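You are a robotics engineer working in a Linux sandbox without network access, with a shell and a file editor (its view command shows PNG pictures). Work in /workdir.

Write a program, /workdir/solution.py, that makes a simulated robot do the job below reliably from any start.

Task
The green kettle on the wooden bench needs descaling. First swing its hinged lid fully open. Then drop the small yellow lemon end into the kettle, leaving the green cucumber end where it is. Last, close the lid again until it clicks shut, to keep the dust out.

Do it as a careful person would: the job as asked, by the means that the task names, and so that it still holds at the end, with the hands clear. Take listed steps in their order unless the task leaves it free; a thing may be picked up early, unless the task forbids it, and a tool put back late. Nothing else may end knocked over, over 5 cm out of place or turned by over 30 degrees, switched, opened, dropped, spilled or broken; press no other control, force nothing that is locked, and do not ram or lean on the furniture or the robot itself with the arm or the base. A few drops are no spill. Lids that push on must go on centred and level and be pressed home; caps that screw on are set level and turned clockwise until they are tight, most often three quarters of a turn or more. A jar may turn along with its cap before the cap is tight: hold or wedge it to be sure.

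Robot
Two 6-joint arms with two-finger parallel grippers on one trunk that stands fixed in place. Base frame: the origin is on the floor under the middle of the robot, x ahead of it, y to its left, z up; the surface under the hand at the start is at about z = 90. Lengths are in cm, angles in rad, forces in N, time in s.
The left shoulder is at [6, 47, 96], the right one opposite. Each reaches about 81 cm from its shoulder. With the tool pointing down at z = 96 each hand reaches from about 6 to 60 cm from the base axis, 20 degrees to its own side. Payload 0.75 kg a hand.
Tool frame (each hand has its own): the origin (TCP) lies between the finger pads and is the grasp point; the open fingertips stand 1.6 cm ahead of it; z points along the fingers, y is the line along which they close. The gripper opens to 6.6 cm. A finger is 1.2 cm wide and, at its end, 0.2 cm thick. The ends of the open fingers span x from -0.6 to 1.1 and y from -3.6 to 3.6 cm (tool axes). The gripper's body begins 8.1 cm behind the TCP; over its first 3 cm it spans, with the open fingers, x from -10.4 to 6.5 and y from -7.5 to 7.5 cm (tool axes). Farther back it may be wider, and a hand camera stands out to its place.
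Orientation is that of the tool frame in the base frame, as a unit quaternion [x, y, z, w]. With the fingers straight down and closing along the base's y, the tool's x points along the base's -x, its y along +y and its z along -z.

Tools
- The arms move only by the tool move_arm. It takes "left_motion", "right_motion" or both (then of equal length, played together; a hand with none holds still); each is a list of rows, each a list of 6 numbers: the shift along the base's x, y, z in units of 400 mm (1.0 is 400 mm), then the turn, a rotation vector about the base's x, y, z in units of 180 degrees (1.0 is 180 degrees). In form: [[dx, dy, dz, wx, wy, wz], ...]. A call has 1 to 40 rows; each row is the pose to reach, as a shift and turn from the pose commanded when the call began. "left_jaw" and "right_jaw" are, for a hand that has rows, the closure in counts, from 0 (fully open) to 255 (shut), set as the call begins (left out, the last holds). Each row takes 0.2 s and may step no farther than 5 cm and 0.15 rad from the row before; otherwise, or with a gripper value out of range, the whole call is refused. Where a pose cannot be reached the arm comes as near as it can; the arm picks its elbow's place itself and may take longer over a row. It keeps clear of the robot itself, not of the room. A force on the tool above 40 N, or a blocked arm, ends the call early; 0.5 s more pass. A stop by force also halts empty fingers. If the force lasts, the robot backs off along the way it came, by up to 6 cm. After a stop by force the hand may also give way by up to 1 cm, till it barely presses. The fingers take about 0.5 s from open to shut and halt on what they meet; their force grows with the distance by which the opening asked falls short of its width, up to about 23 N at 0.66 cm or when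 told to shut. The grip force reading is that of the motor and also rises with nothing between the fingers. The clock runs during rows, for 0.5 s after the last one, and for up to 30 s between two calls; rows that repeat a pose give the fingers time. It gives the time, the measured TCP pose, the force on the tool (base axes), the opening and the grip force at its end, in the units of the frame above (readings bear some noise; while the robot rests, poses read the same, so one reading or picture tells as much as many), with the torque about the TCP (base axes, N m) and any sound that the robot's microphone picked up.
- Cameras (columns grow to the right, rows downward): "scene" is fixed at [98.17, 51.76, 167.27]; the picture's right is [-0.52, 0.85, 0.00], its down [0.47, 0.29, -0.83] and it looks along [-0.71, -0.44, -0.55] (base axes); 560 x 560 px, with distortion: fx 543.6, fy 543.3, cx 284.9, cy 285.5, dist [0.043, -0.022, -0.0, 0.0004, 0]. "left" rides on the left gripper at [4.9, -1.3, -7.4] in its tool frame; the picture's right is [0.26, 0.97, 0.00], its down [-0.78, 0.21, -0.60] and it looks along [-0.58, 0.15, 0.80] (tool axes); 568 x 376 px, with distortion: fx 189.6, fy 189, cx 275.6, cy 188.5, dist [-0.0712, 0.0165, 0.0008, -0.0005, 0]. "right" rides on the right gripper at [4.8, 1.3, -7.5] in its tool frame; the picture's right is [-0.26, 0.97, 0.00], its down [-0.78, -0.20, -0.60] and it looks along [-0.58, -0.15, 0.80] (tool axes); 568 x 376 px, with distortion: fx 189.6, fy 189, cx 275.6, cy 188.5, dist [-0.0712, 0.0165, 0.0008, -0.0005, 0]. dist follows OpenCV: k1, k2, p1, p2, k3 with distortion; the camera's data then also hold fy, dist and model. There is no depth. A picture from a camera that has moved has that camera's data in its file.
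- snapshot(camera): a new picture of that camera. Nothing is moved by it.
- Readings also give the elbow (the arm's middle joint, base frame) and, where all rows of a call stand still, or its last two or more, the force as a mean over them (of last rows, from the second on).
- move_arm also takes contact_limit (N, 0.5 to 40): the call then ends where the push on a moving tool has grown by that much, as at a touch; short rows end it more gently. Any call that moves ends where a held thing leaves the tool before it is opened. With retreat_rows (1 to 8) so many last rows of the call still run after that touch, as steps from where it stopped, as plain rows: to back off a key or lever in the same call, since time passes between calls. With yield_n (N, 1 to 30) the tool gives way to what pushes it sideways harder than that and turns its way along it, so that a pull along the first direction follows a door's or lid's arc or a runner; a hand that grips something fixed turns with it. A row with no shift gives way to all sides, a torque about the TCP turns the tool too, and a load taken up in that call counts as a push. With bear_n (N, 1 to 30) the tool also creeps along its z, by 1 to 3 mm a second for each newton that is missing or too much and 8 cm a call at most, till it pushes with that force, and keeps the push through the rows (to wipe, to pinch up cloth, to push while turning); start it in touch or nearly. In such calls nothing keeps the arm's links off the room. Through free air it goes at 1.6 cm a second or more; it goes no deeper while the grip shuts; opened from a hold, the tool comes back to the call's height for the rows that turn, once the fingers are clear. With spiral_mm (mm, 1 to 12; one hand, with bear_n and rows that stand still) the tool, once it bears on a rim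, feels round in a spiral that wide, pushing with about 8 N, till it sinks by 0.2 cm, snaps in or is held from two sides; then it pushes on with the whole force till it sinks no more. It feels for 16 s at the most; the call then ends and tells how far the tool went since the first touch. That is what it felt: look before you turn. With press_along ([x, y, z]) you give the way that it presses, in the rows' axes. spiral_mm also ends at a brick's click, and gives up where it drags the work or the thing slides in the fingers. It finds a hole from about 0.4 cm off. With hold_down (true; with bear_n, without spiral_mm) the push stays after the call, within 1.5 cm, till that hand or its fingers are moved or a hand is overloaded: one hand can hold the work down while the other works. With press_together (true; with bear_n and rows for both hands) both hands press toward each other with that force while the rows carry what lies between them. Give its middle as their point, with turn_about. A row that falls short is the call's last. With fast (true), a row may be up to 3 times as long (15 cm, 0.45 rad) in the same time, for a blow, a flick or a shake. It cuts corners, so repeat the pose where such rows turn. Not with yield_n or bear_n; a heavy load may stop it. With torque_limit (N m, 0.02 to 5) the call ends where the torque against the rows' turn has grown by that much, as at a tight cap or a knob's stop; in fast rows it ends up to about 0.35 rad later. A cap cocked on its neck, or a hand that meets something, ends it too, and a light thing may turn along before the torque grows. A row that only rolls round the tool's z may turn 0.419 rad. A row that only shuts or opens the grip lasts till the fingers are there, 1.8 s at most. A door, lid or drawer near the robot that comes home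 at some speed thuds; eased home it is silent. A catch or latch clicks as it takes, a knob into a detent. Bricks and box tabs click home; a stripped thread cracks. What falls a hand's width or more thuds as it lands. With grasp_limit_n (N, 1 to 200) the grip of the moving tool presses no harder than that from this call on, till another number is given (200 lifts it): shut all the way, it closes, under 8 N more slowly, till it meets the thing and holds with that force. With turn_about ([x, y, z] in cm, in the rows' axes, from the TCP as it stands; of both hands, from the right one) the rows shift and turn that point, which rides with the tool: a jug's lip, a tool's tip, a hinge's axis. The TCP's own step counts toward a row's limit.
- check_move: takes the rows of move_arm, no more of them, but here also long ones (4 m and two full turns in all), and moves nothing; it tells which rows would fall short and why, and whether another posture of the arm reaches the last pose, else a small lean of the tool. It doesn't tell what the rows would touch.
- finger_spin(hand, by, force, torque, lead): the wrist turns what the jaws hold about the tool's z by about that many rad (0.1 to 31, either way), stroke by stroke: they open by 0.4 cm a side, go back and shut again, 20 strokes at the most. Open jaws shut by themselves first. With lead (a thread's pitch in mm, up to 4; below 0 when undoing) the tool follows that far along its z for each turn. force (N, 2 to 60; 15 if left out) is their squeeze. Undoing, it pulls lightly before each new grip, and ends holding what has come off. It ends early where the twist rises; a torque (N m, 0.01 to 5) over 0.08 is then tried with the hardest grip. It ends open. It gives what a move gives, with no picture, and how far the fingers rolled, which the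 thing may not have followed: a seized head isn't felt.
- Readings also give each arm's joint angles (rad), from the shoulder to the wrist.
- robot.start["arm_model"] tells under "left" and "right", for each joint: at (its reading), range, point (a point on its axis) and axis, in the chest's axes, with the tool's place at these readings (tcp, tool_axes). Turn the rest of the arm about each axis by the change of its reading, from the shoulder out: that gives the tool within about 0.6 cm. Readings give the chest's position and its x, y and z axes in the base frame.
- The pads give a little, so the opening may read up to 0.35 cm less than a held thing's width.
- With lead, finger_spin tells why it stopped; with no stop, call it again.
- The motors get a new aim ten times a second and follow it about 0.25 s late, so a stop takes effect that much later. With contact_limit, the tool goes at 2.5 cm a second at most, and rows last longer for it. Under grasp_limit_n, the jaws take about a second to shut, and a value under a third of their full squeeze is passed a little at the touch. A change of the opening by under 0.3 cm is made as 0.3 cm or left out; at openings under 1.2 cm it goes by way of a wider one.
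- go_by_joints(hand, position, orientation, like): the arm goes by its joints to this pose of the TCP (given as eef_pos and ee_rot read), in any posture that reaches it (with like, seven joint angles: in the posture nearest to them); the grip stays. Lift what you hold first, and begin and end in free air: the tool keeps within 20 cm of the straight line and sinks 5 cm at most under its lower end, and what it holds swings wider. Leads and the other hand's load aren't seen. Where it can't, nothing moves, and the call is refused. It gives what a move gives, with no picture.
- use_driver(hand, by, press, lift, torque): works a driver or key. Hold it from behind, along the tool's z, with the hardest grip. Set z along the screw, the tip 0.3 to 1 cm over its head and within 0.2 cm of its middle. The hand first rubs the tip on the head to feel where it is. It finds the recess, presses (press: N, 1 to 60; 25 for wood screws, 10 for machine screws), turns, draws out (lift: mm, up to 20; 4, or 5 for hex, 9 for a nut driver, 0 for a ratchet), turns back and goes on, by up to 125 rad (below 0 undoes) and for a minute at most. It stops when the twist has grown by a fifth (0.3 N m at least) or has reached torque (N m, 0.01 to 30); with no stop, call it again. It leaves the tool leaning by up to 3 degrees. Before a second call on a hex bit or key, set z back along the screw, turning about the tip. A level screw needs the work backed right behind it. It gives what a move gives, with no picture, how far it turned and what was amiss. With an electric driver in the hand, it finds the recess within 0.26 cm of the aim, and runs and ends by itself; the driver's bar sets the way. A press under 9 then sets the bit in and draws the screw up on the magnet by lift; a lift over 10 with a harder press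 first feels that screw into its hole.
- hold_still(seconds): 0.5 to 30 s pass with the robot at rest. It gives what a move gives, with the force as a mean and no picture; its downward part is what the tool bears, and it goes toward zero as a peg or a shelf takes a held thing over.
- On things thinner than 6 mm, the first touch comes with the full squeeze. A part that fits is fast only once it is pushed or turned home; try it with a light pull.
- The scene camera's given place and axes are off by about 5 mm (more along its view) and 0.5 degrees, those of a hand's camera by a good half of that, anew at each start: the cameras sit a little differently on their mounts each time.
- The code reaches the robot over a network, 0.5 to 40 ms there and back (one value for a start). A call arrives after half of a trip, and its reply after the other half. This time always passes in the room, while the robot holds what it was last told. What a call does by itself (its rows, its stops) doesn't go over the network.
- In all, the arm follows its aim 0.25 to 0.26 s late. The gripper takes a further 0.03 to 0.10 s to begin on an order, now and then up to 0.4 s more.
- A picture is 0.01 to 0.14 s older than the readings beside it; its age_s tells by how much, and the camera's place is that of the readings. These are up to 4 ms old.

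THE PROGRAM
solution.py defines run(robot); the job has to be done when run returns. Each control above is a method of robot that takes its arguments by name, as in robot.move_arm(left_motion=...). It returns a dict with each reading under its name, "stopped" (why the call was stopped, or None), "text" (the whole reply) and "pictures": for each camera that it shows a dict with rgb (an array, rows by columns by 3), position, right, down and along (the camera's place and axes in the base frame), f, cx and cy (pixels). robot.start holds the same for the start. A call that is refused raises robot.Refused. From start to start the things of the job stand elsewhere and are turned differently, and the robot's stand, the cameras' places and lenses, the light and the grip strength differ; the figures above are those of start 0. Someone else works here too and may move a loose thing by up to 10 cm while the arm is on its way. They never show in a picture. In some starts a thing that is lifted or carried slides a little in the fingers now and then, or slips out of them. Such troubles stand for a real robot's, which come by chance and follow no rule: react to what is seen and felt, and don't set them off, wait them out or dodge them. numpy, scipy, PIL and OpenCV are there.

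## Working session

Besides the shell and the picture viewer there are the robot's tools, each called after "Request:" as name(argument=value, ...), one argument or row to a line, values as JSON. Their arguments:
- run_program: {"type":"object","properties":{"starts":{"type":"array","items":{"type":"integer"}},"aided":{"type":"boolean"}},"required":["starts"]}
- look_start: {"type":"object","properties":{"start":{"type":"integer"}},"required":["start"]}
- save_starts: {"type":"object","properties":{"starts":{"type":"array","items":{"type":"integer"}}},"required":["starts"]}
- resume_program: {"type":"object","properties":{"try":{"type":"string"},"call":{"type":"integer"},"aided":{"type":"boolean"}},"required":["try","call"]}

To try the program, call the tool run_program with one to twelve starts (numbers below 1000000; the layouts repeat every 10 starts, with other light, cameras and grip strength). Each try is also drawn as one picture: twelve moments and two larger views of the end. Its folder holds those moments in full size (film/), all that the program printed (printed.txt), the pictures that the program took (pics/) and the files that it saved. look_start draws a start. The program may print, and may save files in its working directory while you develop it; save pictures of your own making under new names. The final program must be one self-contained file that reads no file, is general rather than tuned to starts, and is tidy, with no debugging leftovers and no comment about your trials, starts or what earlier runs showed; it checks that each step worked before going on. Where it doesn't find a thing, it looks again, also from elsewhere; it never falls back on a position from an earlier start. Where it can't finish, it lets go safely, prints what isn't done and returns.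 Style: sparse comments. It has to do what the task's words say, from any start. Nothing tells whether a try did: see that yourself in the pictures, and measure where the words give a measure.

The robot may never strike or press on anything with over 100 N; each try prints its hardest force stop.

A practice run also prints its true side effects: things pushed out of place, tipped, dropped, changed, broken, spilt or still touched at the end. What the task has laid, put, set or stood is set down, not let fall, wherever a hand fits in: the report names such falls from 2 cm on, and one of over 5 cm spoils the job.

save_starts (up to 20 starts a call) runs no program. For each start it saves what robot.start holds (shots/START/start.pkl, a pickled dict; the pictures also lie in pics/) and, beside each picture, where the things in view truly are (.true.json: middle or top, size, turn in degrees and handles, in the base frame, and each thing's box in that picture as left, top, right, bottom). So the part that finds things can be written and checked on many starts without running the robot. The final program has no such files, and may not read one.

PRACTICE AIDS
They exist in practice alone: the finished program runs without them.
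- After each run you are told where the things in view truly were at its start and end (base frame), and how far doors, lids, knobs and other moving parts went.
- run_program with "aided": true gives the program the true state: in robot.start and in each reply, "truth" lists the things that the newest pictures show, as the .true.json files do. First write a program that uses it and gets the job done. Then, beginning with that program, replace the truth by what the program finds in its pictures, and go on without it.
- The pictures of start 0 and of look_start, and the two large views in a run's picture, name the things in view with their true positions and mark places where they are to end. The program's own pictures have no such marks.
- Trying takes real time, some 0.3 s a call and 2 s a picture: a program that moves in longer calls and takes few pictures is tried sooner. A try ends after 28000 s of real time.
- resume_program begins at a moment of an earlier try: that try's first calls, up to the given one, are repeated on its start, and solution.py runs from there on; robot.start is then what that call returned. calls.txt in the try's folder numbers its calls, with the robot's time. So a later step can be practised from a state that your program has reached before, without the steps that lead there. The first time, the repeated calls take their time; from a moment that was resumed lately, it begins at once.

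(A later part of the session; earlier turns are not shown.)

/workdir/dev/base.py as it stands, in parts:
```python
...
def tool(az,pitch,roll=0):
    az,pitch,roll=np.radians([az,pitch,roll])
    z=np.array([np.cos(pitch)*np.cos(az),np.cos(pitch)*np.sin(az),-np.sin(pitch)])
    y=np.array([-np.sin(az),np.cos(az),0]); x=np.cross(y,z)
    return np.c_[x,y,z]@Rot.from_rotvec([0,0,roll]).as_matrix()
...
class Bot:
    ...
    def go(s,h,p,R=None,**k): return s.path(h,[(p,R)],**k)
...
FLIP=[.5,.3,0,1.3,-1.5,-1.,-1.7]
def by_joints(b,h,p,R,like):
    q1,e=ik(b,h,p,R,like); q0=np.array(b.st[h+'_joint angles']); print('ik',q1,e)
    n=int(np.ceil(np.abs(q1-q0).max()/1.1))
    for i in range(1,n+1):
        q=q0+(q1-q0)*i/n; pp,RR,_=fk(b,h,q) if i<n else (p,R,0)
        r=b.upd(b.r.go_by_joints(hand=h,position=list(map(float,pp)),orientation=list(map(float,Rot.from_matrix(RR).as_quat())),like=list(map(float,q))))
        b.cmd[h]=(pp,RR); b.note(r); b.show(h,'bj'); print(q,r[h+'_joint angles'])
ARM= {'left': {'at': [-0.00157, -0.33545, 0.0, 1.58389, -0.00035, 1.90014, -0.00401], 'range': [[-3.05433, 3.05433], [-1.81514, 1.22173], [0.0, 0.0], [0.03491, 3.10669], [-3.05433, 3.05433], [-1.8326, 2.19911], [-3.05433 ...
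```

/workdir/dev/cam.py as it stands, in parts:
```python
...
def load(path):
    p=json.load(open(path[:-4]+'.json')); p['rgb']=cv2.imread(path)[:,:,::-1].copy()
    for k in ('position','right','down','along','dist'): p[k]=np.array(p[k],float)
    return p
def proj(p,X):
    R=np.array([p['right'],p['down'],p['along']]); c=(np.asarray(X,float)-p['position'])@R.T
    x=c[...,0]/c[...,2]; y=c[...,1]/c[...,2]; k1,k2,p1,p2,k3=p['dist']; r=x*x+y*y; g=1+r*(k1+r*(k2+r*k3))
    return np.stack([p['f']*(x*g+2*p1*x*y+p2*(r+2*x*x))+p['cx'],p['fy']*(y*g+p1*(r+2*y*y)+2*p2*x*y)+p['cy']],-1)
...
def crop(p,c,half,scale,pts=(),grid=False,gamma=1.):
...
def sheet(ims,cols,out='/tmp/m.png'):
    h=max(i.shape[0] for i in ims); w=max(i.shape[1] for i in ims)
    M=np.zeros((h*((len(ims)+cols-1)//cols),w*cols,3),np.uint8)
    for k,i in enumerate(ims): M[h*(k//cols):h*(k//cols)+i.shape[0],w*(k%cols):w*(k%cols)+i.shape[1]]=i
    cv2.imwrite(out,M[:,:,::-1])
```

View /tmp/m.png

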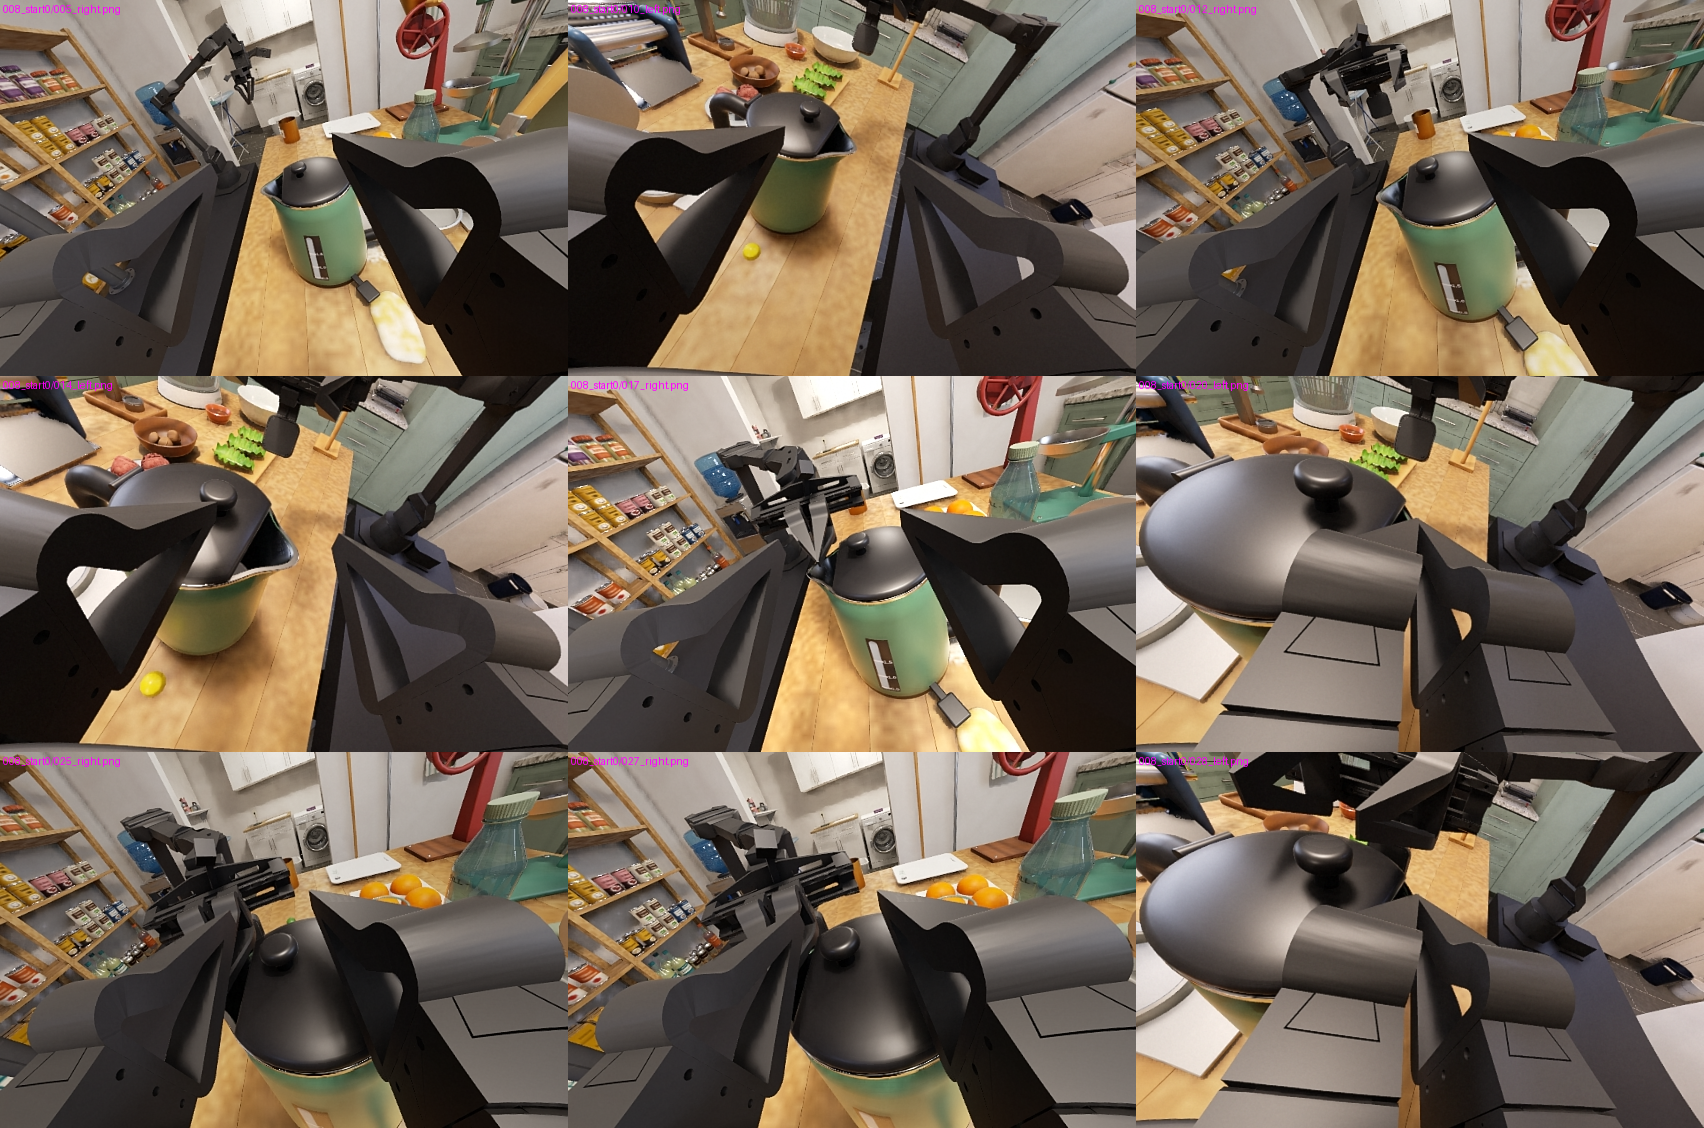

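```bash
cd /workdir; sed -i "s/; print('ik',q1,e)//; s/; b.show(h,'bj'); print(q,r\[h+'_joint angles'\])//" dev/base.py; cat dev/base.py > solution.py; cat >> solution.py <<'EOF'
def run(robot):
    b=Bot(robot); seen=[]
    T={t['name']:t for t in robot.start['truth']}
    def snap(c):
        b.snap(c); t={t['name']:t for t in b.st['truth']}
        for n in ('kettle','lemon end','cucumber end'):
            if n in t and n in T and np.linalg.norm(np.subtract(t[n]['centre'],T[n]['centre']))>.3: print('MOVED',n,T[n]['centre'],t[n]['centre'],t[n]['yaw'],b.st['t'],len(seen))
        T.update(t); seen.append((c,b.st['truth'],{k:v for k,v in b.st.items() if k.startswith(c)}))
    k=np.array(T['kettle lid']['handles'][0]); sp=k+[-5.2,0,-2.6]
    s=1 if k[1]>0 else -1
    h,g=('left','right') if s>0 else ('right','left')
    R0=tool(-95*s,4,180); Rg=tool(78*s,20,180)
    by_joints(b,h,k+[3,16*s,10],R0,FLIP); snap(h)
    by_joints(b,g,sp+[2,-14*s,11],Rg,FLIP); snap(g)
    b.go(h,k+[2,8*s,6],R0,step=2); snap(h)
    b.go(h,k+[0,3*s,4.5],R0,step=2); snap(h)
    b.go(h,k+[2,12*s,7],R0,step=2)
    b.go(g,sp+[1,-6*s,7],Rg,step=2); snap(g)
    b.go(g,sp+[0,-2*s,5.5],Rg,step=2); snap(g)
    b.go(g,sp+[-2,-14*s,12],Rg)
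    h='left'; snap('scene'); l=np.array(T['lemon end']['centre']); az=np.degrees(np.arctan2(l[1]-47,l[0]-6))
    R=tool(az,60)
    by_joints(b,h,[32,30,120],tool(-35,60),[.5,0,0,1.5,0,1.2,0]); snap(h)
    for d in (20,12,7):
        l=np.array(T['lemon end']['centre'])
        b.go(h,l-d*R[:,2],R); snap(h)
    pickle.dump(seen,open('seen.pkl','wb'))
EOF
```

```text
(no output)
```

Request:
run_program(
  starts=[1,2,3,4,5,6],
  aided=true,
)

```text
start 1: the program ran to its end; ended at 29 s after 30 calls; force stops 0; side effects: none; picture: runs/009_start1/film.png
truly, at the start (base frame, cm): kettle lid middle [46.6, -1.0, 109.9], turned to -0.0 degrees (shut 0.0, open 82.0); lemon end middle [41.4, 31.5, 90.9], turned 61.0 degrees; kettle middle [49.4, -1.0, 99.8], turned 0.0 degrees; coffee bean tin middle [39.0, 61.0, 95.0], turned -90.0 degrees; cucumber end middle [46.5, 32.0, 90.9], turned 90.0 degrees; kitchen scale tare button middle [56.4, 53.5, 91.9], slid to -0.0 (shut 0.0, open 0.2); pasta drying rack middle [37.0, -79.0, 105.0], turned 0.0 degrees; washed lettuce leaf middle [59.0, -44.8, 92.7], turned 1.0 degrees; washed lettuce leaf middle [59.0, -52.6, 92.7], turned 7.0 degrees; beech board middle [59.0, -45.0, 90.7], turned -90.0 degrees; washed lettuce leaf middle [59.0, -37.0, 92.7], turned -5.0 degrees; pasta dough piece middle [54.5, -25.5, 90.8], turned -95.0 degrees; orange half middle [63.0, 38.0, 93.0], turned 90.0 degrees; orange half middle [63.0, 30.0, 93.0], turned 90.0 degrees; kitchen scale middle [65.0, 59.0, 90.9], turned -90.0 degrees
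truly, at the end (base frame, cm): kettle lid middle [46.6, -1.0, 109.9], turned to -0.0 degrees (shut 0.0, open 82.0); lemon end middle [41.4, 31.5, 90.9], turned 61.0 degrees; kettle middle [49.4, -1.0, 99.8], turned 0.0 degrees; cucumber end middle [46.5, 32.0, 90.9], turned 90.0 degrees; juice glass middle [59.0, 19.5, 94.8], turned -90.0 degrees; orange half middle [63.0, 30.0, 93.0], turned 90.0 degrees; orange half middle [63.0, 38.0, 93.0], turned 90.0 degrees; kettle switch middle [51.8, -10.7, 92.2], turned to -0.0 degrees (shut 0.0, open 14.0); pasta dough piece middle [54.5, -15.0, 90.8], turned -86.0 degrees; kitchen scale tare button middle [56.4, 53.5, 91.9], slid to -0.0 (shut 0.0, open 0.2); coffee bean tin middle [39.0, 61.0, 95.0], turned -90.0 degrees; white fruit board middle [67.0, 34.0, 90.6], turned -90.0 degrees; pasta dough piece middle [54.5, -25.5, 90.8], turned -95.0 degrees; ground beef ball middle [67.2, -17.0, 92.8], turned -97.0 degrees; orange half middle [71.0, 30.0, 93.0], turned 90.0 degrees; ground beef ball middle [69.6, -21.6, 92.9], turned -103.0 degrees
truly, parts that move: kettle lid turns from 0 (shut) to 82 (open) degrees: -0 at the start, -0 to -0 on the way, -0 at the end; kitchen scale tare button slides from 0 (shut) to 2 (open) mm: -0 at the start, -0 to -0 on the way, -0 at the end; nutcracker ram slides from 0 (shut) to 50 (open) mm: 0 at the start, 0 to 0 on the way, 0 at the end; pasta roller crank turns from 0 (shut) to 360 (open) degrees: -0 at the start, -0 to -0 on the way, -0 at the end; nutcracker lever turns from 0 (shut) to 82 (open) degrees: 0 at the start, 0 to 0 on the way, 0 at the end; kettle switch turns from 0 (shut) to 14 (open) degrees: -0 at the start, -0 to -0 on the way, -0 at the end; patty press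 handle turns from 0 (shut) to 104 (open) degrees: -0 at the start, -0 to -0 on the way, -0 at the end; citrus press ram slides from 0 (shut) to 94 (open) mm: 0 at the start, 0 to 0 on the way, 0 at the end

start 2: the program ran to its end; ended at 29 s after 30 calls; force stops 0; side effects: none; picture: runs/009_start2/film.png
truly, at the start (base frame, cm): kettle lid middle [46.6, 4.0, 109.9], turned to -0.0 degrees (shut 0.0, open 82.0); lemon end middle [34.4, 18.2, 90.9], turned -87.0 degrees; kettle middle [49.4, 4.0, 99.8], turned 0.0 degrees; coffee bean tin middle [39.0, 66.0, 95.0], turned -90.0 degrees; cucumber end middle [40.0, 30.0, 90.9], turned 90.0 degrees; pasta drying rack middle [37.0, -74.0, 105.0], turned 0.0 degrees; washed lettuce leaf middle [59.0, -47.6, 92.7], turned 7.0 degrees; kitchen scale tare button middle [56.4, 58.5, 91.9], slid to -0.0 (shut 0.0, open 0.2); washed lettuce leaf middle [59.0, -39.8, 92.7], turned 1.0 degrees; beech board middle [59.0, -40.0, 90.7], turned -90.0 degrees; washed lettuce leaf middle [59.0, -32.0, 92.7], turned -5.0 degrees; orange half middle [63.0, 43.0, 93.0], turned 90.0 degrees; orange half middle [63.0, 35.0, 93.0], turned 90.0 degrees; juice glass middle [59.0, 24.5, 94.8], turned -90.0 degrees; pasta dough piece middle [54.5, -20.5, 90.8], turned -95.0 degrees
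truly, at the end (base frame, cm): kettle lid middle [46.6, 4.0, 109.9], turned to -0.0 degrees (shut 0.0, open 82.0); lemon end middle [34.4, 18.2, 90.9], turned -87.0 degrees; kettle middle [49.4, 4.0, 99.8], turned 0.0 degrees; cucumber end middle [40.0, 30.0, 90.9], turned 90.0 degrees; juice glass middle [59.0, 24.5, 94.8], turned -90.0 degrees; kettle switch middle [51.8, -5.7, 92.2], turned to -0.0 degrees (shut 0.0, open 14.0); pasta dough piece middle [54.5, -10.0, 90.8], turned -86.0 degrees; orange half middle [63.0, 35.0, 93.0], turned 90.0 degrees; pasta dough piece middle [54.5, -20.5, 90.8], turned -95.0 degrees; orange half middle [63.0, 43.0, 93.0], turned 90.0 degrees; patty press middle [67.0, 10.0, 91.8], turned -90.0 degrees; white fruit board middle [67.0, 39.0, 90.6], turned -90.0 degrees; ground beef ball middle [67.2, -12.0, 92.8], turned -97.0 degrees; soda bottle middle [73.0, 24.5, 100.4], turned -90.0 degrees; washed lettuce leaf middle [59.0, -32.0, 92.7], turned -5.0 degrees; orange half middle [71.0, 35.0, 93.0], turned 90.0 degrees
truly, parts that move: kettle lid turns from 0 (shut) to 82 (open) degrees: -0 at the start, -0 to -0 on the way, -0 at the end; kitchen scale tare button slides from 0 (shut) to 2 (open) mm: -0 at the start, -0 to -0 on the way, -0 at the end; citrus press ram slides from 0 (shut) to 94 (open) mm: 0 at the start, 0 to 0 on the way, 0 at the end; coffee mill wheel turns from 0 (shut) to 360 (open) degrees: -0 at the start, -0 to -0 on the way, -0 at the end; patty press handle turns from 0 (shut) to 104 (open) degrees: -0 at the start, -0 to -0 on the way, -0 at the end; kettle switch turns from 0 (shut) to 14 (open) degrees: -0 at the start, -0 to -0 on the way, -0 at the end

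start 3: the program ran to its end; ended at 29 s after 30 calls; force stops 0; side effects: none; picture: runs/009_start3/film.png
truly, at the start (base frame, cm): kettle lid middle [46.6, -1.0, 109.9], turned to -0.0 degrees (shut 0.0, open 82.0); lemon end middle [30.6, 9.9, 90.9], turned 4.0 degrees; kettle middle [49.4, -1.0, 99.8], turned 0.0 degrees; coffee bean tin middle [39.0, 61.0, 95.0], turned -90.0 degrees; cucumber end middle [40.0, 25.5, 90.9], turned 90.0 degrees; kitchen scale tare button middle [56.4, 53.5, 91.9], slid to -0.0 (shut 0.0, open 0.2); pasta drying rack middle [37.0, -79.0, 105.0], turned 0.0 degrees; washed lettuce leaf middle [59.0, -44.8, 92.7], turned 1.0 degrees; washed lettuce leaf middle [59.0, -52.6, 92.7], turned 7.0 degrees; beech board middle [59.0, -45.0, 90.7], turned -90.0 degrees; washed lettuce leaf middle [59.0, -37.0, 92.7], turned -5.0 degrees; pasta dough piece middle [54.5, -25.5, 90.8], turned -95.0 degrees; orange half middle [63.0, 38.0, 93.0], turned 90.0 degrees; orange half middle [63.0, 30.0, 93.0], turned 90.0 degrees; kitchen scale middle [65.0, 59.0, 90.9], turned -90.0 degrees
truly, at the end (base frame, cm): kettle lid middle [46.6, -1.0, 109.9], turned to -0.0 degrees (shut 0.0, open 82.0); lemon end middle [30.6, 9.9, 90.9], turned 4.0 degrees; kettle middle [49.4, -1.0, 99.8], turned 0.0 degrees; cucumber end middle [40.0, 25.5, 90.9], turned 90.0 degrees; kettle switch middle [51.8, -10.7, 92.2], turned to -0.0 degrees (shut 0.0, open 14.0); pasta dough piece middle [54.5, -15.0, 90.8], turned -86.0 degrees; pasta dough piece middle [54.5, -25.5, 90.8], turned -95.0 degrees; juice glass middle [59.0, 19.5, 94.8], turned -90.0 degrees; ground beef ball middle [69.6, -21.6, 92.9], turned -103.0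 degrees; small plate middle [70.0, -18.0, 90.9], turned -90.0 degrees; ground beef ball middle [72.6, -17.3, 92.5], turned -78.0 degrees; washed lettuce leaf middle [59.0, -37.0, 92.7], turned -5.0 degrees; patty press handle middle [76.9, 5.0, 103.7], turned to -0.0 degrees (shut 0.0, open 104.0); patty press middle [67.0, 5.0, 91.8], turned -90.0 degrees; orange half middle [63.0, 30.0, 93.0], turned 90.0 degrees; walnut middle [74.4, -31.1, 92.1], turned -98.0 degrees
truly, parts that move: kettle lid turns from 0 (shut) to 82 (open) degrees: -0 at the start, -0 to -0 on the way, -0 at the end; kitchen scale tare button slides from 0 (shut) to 2 (open) mm: -0 at the start, -0 to -0 on the way, -0 at the end; pasta roller crank turns from 0 (shut) to 360 (open) degrees: -0 at the start, -0 to -0 on the way, -0 at the end; nutcracker ram slides from 0 (shut) to 50 (open) mm: 0 at the start, 0 to 0 on the way, 0 at the end; nutcracker lever turns from 0 (shut) to 82 (open) degrees: 0 at the start, 0 to 0 on the way, 0 at the end; patty press handle turns from 0 (shut) to 104 (open) degrees: -0 at the start, -0 to -0 on the way, -0 at the end; kettle switch turns from 0 (shut) to 14 (open) degrees: -0 at the start, -0 to -0 on the way, -0 at the end; citrus press ram slides from 0 (shut) to 94 (open) mm: 0 at the start, 0 to 0 on the way, 0 at the end

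start 4: the program ran to its end; ended at 29 s after 30 calls; force stops 0; side effects: none; picture: runs/009_start4/film.png
truly, at the start (base frame, cm): kettle lid middle [46.6, -11.0, 109.9], turned to -0.0 degrees (shut 0.0, open 82.0); lemon end middle [33.9, 17.8, 90.9], turned 15.0 degrees; kettle middle [49.4, -11.0, 99.8], turned 0.0 degrees; coffee bean tin middle [39.0, 51.0, 95.0], turned -90.0 degrees; cucumber end middle [40.0, 30.8, 90.9], turned 90.0 degrees; kitchen scale tare button middle [56.4, 43.5, 91.9], slid to -0.0 (shut 0.0, open 0.2); pasta dough piece middle [54.5, -35.5, 90.8], turned -95.0 degrees; washed lettuce leaf middle [59.0, -47.0, 92.7], turned -5.0 degrees; washed lettuce leaf middle [59.0, -54.8, 92.7], turned 1.0 degrees; beech board middle [59.0, -55.0, 90.7], turned -90.0 degrees; washed lettuce leaf middle [59.0, -62.6, 92.7], turned 7.0 degrees; pasta dough piece middle [54.5, -25.0, 90.8], turned -86.0 degrees; kettle switch middle [51.8, -20.7, 92.2], turned to -0.0 degrees (shut 0.0, open 14.0); kitchen scale middle [65.0, 49.0, 90.9], turned -90.0 degrees; orange half middle [63.0, 28.0, 93.0], turned 90.0 degrees
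truly, at the end (base frame, cm): kettle lid middle [46.6, -11.0, 109.9], turned to -0.0 degrees (shut 0.0, open 82.0); lemon end middle [33.9, 17.8, 90.9], turned 15.0 degrees; kettle middle [49.4, -11.0, 99.8], turned 0.0 degrees; cucumber end middle [40.0, 30.8, 90.9], turned 90.0 degrees; kettle switch middle [51.8, -20.7, 92.2], turned to -0.0 degrees (shut 0.0, open 14.0); pasta dough piece middle [54.5, -25.0, 90.8], turned -86.0 degrees; juice glass middle [59.0, 9.5, 94.8], turned -90.0 degrees; pasta dough piece middle [54.5, -35.5, 90.8], turned -95.0 degrees; ground beef ball middle [67.2, -27.0, 92.8], turned -97.0 degrees; orange half middle [63.0, 20.0, 93.0], turned 90.0 degrees; coffee bean tin middle [39.0, 51.0, 95.0], turned -90.0 degrees; orange half middle [63.0, 28.0, 93.0], turned 90.0 degrees; kitchen scale tare button middle [56.4, 43.5, 91.9], slid to -0.0 (shut 0.0, open 0.2); small plate middle [70.0, -28.0, 90.9], turned -90.0 degrees; ground beef ball middle [72.6, -27.3, 92.5], turned -78.0 degrees; white fruit board middle [67.0, 24.0, 90.6], turned -90.0 degrees
truly, parts that move: kettle lid turns from 0 (shut) to 82 (open) degrees: -0 at the start, -0 to -0 on the way, -0 at the end; kitchen scale tare button slides from 0 (shut) to 2 (open) mm: -0 at the start, -0 to -0 on the way, -0 at the end; kettle switch turns from 0 (shut) to 14 (open) degrees: -0 at the start, -0 to -0 on the way, -0 at the end; pasta roller crank turns from 0 (shut) to 360 (open) degrees: -0 at the start, -0 to -0 on the way, -0 at the end; nutcracker ram slides from 0 (shut) to 50 (open) mm: 0 at the start, 0 to 0 on the way, 0 at the end; patty press handle turns from 0 (shut) to 104 (open) degrees: -0 at the start, -0 to -0 on the way, -0 at the end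; coffee mill wheel turns from 0 (shut) to 360 (open) degrees: -0 at the start, -0 to -0 on the way, -0 at the end; citrus press ram slides from 0 (shut) to 94 (open) mm: 0 at the start, 0 to 0 on the way, 0 at the end

start 5: the program ran to its end; ended at 29 s after 30 calls; force stops 0; side effects: none; picture: runs/009_start5/film.png
truly, at the start (base frame, cm): kettle lid middle [46.6, 4.0, 109.9], turned to -0.0 degrees (shut 0.0, open 82.0); lemon end middle [35.9, 28.2, 90.9], turned 5.0 degrees; kettle middle [49.4, 4.0, 99.8], turned 0.0 degrees; cucumber end middle [40.0, 50.8, 90.9], turned 90.0 degrees; coffee bean tin middle [39.0, 66.0, 95.0], turned -90.0 degrees; pasta drying rack middle [37.0, -74.0, 105.0], turned 0.0 degrees; washed lettuce leaf middle [59.0, -47.6, 92.7], turned 7.0 degrees; kitchen scale tare button middle [56.4, 58.5, 91.9], slid to -0.0 (shut 0.0, open 0.2); washed lettuce leaf middle [59.0, -39.8, 92.7], turned 1.0 degrees; beech board middle [59.0, -40.0, 90.7], turned -90.0 degrees; washed lettuce leaf middle [59.0, -32.0, 92.7], turned -5.0 degrees; orange half middle [63.0, 43.0, 93.0], turned 90.0 degrees; orange half middle [63.0, 35.0, 93.0], turned 90.0 degrees; juice glass middle [59.0, 24.5, 94.8], turned -90.0 degrees; pasta dough piece middle [54.5, -20.5, 90.8], turned -95.0 degrees
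truly, at the end (base frame, cm): kettle lid middle [46.6, 4.0, 109.9], turned to -0.0 degrees (shut 0.0, open 82.0); lemon end middle [35.9, 28.2, 90.9], turned 5.0 degrees; kettle middle [49.4, 4.0, 99.8], turned 0.0 degrees; cucumber end middle [40.0, 50.8, 90.9], turned 90.0 degrees; juice glass middle [59.0, 24.5, 94.8], turned -90.0 degrees; orange half middle [63.0, 35.0, 93.0], turned 90.0 degrees; kettle switch middle [51.8, -5.7, 92.2], turned to -0.0 degrees (shut 0.0, open 14.0); orange half middle [63.0, 43.0, 93.0], turned 90.0 degrees; pasta dough piece middle [54.5, -10.0, 90.8], turned -86.0 degrees; white fruit board middle [67.0, 39.0, 90.6], turned -90.0 degrees; pasta dough piece middle [54.5, -20.5, 90.8], turned -95.0 degrees; coffee bean tin middle [39.0, 66.0, 95.0], turned -90.0 degrees; kitchen scale tare button middle [56.4, 58.5, 91.9], slid to -0.0 (shut 0.0, open 0.2); orange half middle [71.0, 35.0, 93.0], turned 90.0 degrees; ground beef ball middle [67.2, -12.0, 92.8], turned -97.0 degrees; orange half middle [71.0, 43.0, 93.0], turned 90.0 degrees
truly, parts that move: kettle lid turns from 0 (shut) to 82 (open) degrees: -0 at the start, -0 to -0 on the way, -0 at the end; kitchen scale tare button slides from 0 (shut) to 2 (open) mm: -0 at the start, -0 to -0 on the way, -0 at the end; coffee mill wheel turns from 0 (shut) to 360 (open) degrees: -0 at the start, -0 to -0 on the way, -0 at the end; patty press handle turns from 0 (shut) to 104 (open) degrees: -0 at the start, -0 to -0 on the way, -0 at the end; kettle switch turns from 0 (shut) to 14 (open) degrees: -0 at the start, -0 to -0 on the way, -0 at the end

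start 6: the program ran to its end; ended at 28 s after 30 calls; force stops 0; side effects: none; picture: runs/009_start6/film.png
truly, at the start (base frame, cm): kettle lid middle [46.6, -1.0, 109.9], turned to -0.0 degrees (shut 0.0, open 82.0); lemon end middle [29.3, 16.5, 90.9], turned 112.0 degrees; kettle middle [49.4, -1.0, 99.8], turned 0.0 degrees; coffee bean tin middle [39.0, 61.0, 95.0], turned -90.0 degrees; cucumber end middle [34.3, 32.0, 90.9], turned 90.0 degrees; kitchen scale tare button middle [56.4, 53.5, 91.9], slid to -0.0 (shut 0.0, open 0.2); pasta drying rack middle [37.0, -79.0, 105.0], turned 0.0 degrees; washed lettuce leaf middle [59.0, -44.8, 92.7], turned 1.0 degrees; washed lettuce leaf middle [59.0, -52.6, 92.7], turned 7.0 degrees; beech board middle [59.0, -45.0, 90.7], turned -90.0 degrees; washed lettuce leaf middle [59.0, -37.0, 92.7], turned -5.0 degrees; pasta dough piece middle [54.5, -25.5, 90.8], turned -95.0 degrees; orange half middle [63.0, 38.0, 93.0], turned 90.0 degrees; orange half middle [63.0, 30.0, 93.0], turned 90.0 degrees; kitchen scale middle [65.0, 59.0, 90.9], turned -90.0 degrees
truly, at the end (base frame, cm): kettle lid middle [46.6, -1.0, 109.9], turned to -0.0 degrees (shut 0.0, open 82.0); lemon end middle [29.3, 16.5, 90.9], turned 112.0 degrees; kettle middle [49.4, -1.0, 99.8], turned 0.0 degrees; cucumber end middle [34.3, 32.0, 90.9], turned 90.0 degrees; kettle switch middle [51.8, -10.7, 92.2], turned to -0.0 degrees (shut 0.0, open 14.0); pasta dough piece middle [54.5, -15.0, 90.8], turned -86.0 degrees; pasta dough piece middle [54.5, -25.5, 90.8], turned -95.0 degrees; juice glass middle [59.0, 19.5, 94.8], turned -90.0 degrees; ground beef ball middle [69.6, -21.6, 92.9], turned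 -103.0 degrees; small plate middle [70.0, -18.0, 90.9], turned -90.0 degrees; ground beef ball middle [72.6, -17.3, 92.5], turned -78.0 degrees; washed lettuce leaf middle [59.0, -37.0, 92.7], turned -5.0 degrees; patty press handle middle [76.9, 5.0, 103.7], turned to -0.0 degrees (shut 0.0, open 104.0); orange half middle [63.0, 30.0, 93.0], turned 90.0 degrees; patty press middle [67.0, 5.0, 91.8], turned -90.0 degrees; orange half middle [63.0, 38.0, 93.0], turned 90.0 degrees
truly, parts that move: kettle lid turns from 0 (shut) to 82 (open) degrees: -0 at the start, -0 to -0 on the way, -0 at the end; kitchen scale tare button slides from 0 (shut) to 2 (open) mm: -0 at the start, -0 to -0 on the way, -0 at the end; pasta roller crank turns from 0 (shut) to 360 (open) degrees: -0 at the start, -0 to -0 on the way, -0 at the end; nutcracker ram slides from 0 (shut) to 50 (open) mm: 0 at the start, 0 to 0 on the way, 0 at the end; nutcracker lever turns from 0 (shut) to 82 (open) degrees: 0 at the start, 0 to 0 on the way, 0 at the end; patty press handle turns from 0 (shut) to 104 (open) degrees: -0 at the start, -0 to -0 on the way, -0 at the end; kettle switch turns from 0 (shut) to 14 (open) degrees: -0 at the start, -0 to -0 on the way, -0 at the end; citrus press ram slides from 0 (shut) to 94 (open) mm: 0 at the start, 0 to 0 on the way, 0 at the end
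```

```bash
cd /workdir/dev; cat > ov0.py <<'EOF'
from cam import *
a=np.linspace(0,2*np.pi,50)
ims=[]
for s in (2,10,11,18):
    p=load(f'../shots/{s}/pics/000_scene.png')
    ky=[t for t in json.load(open(f'../shots/{s}/pics/000_scene.true.json'))['things'] if t['name']=='kettle'][0]['centre'][1]
    def circ(cx,r,z): return np.c_[cx+r*np.cos(a),ky+r*np.sin(a),z+0*a]
    H=np.array([[52.4,ky,108],[56,ky,108.2],[58.8,ky,106],[59.2,ky,101],[58.8,ky,96],[56,ky,94],[38.45,ky,109.6]])
    ims.append(crop(p,proj(p,[49,ky,100]),(100,100),4,[(proj(p,circ(46.6,5.8,109.6)),(255,0,0)),(proj(p,circ(45,1.1,112.2)),(0,255,255)),(proj(p,circ(46.6,7.8,90)),(255,0,0)),(proj(p,H),(0,255,255))],True,.7))
sheet(ims,2)
EOF
python3 ov0.py
```

```text
(no output)
```

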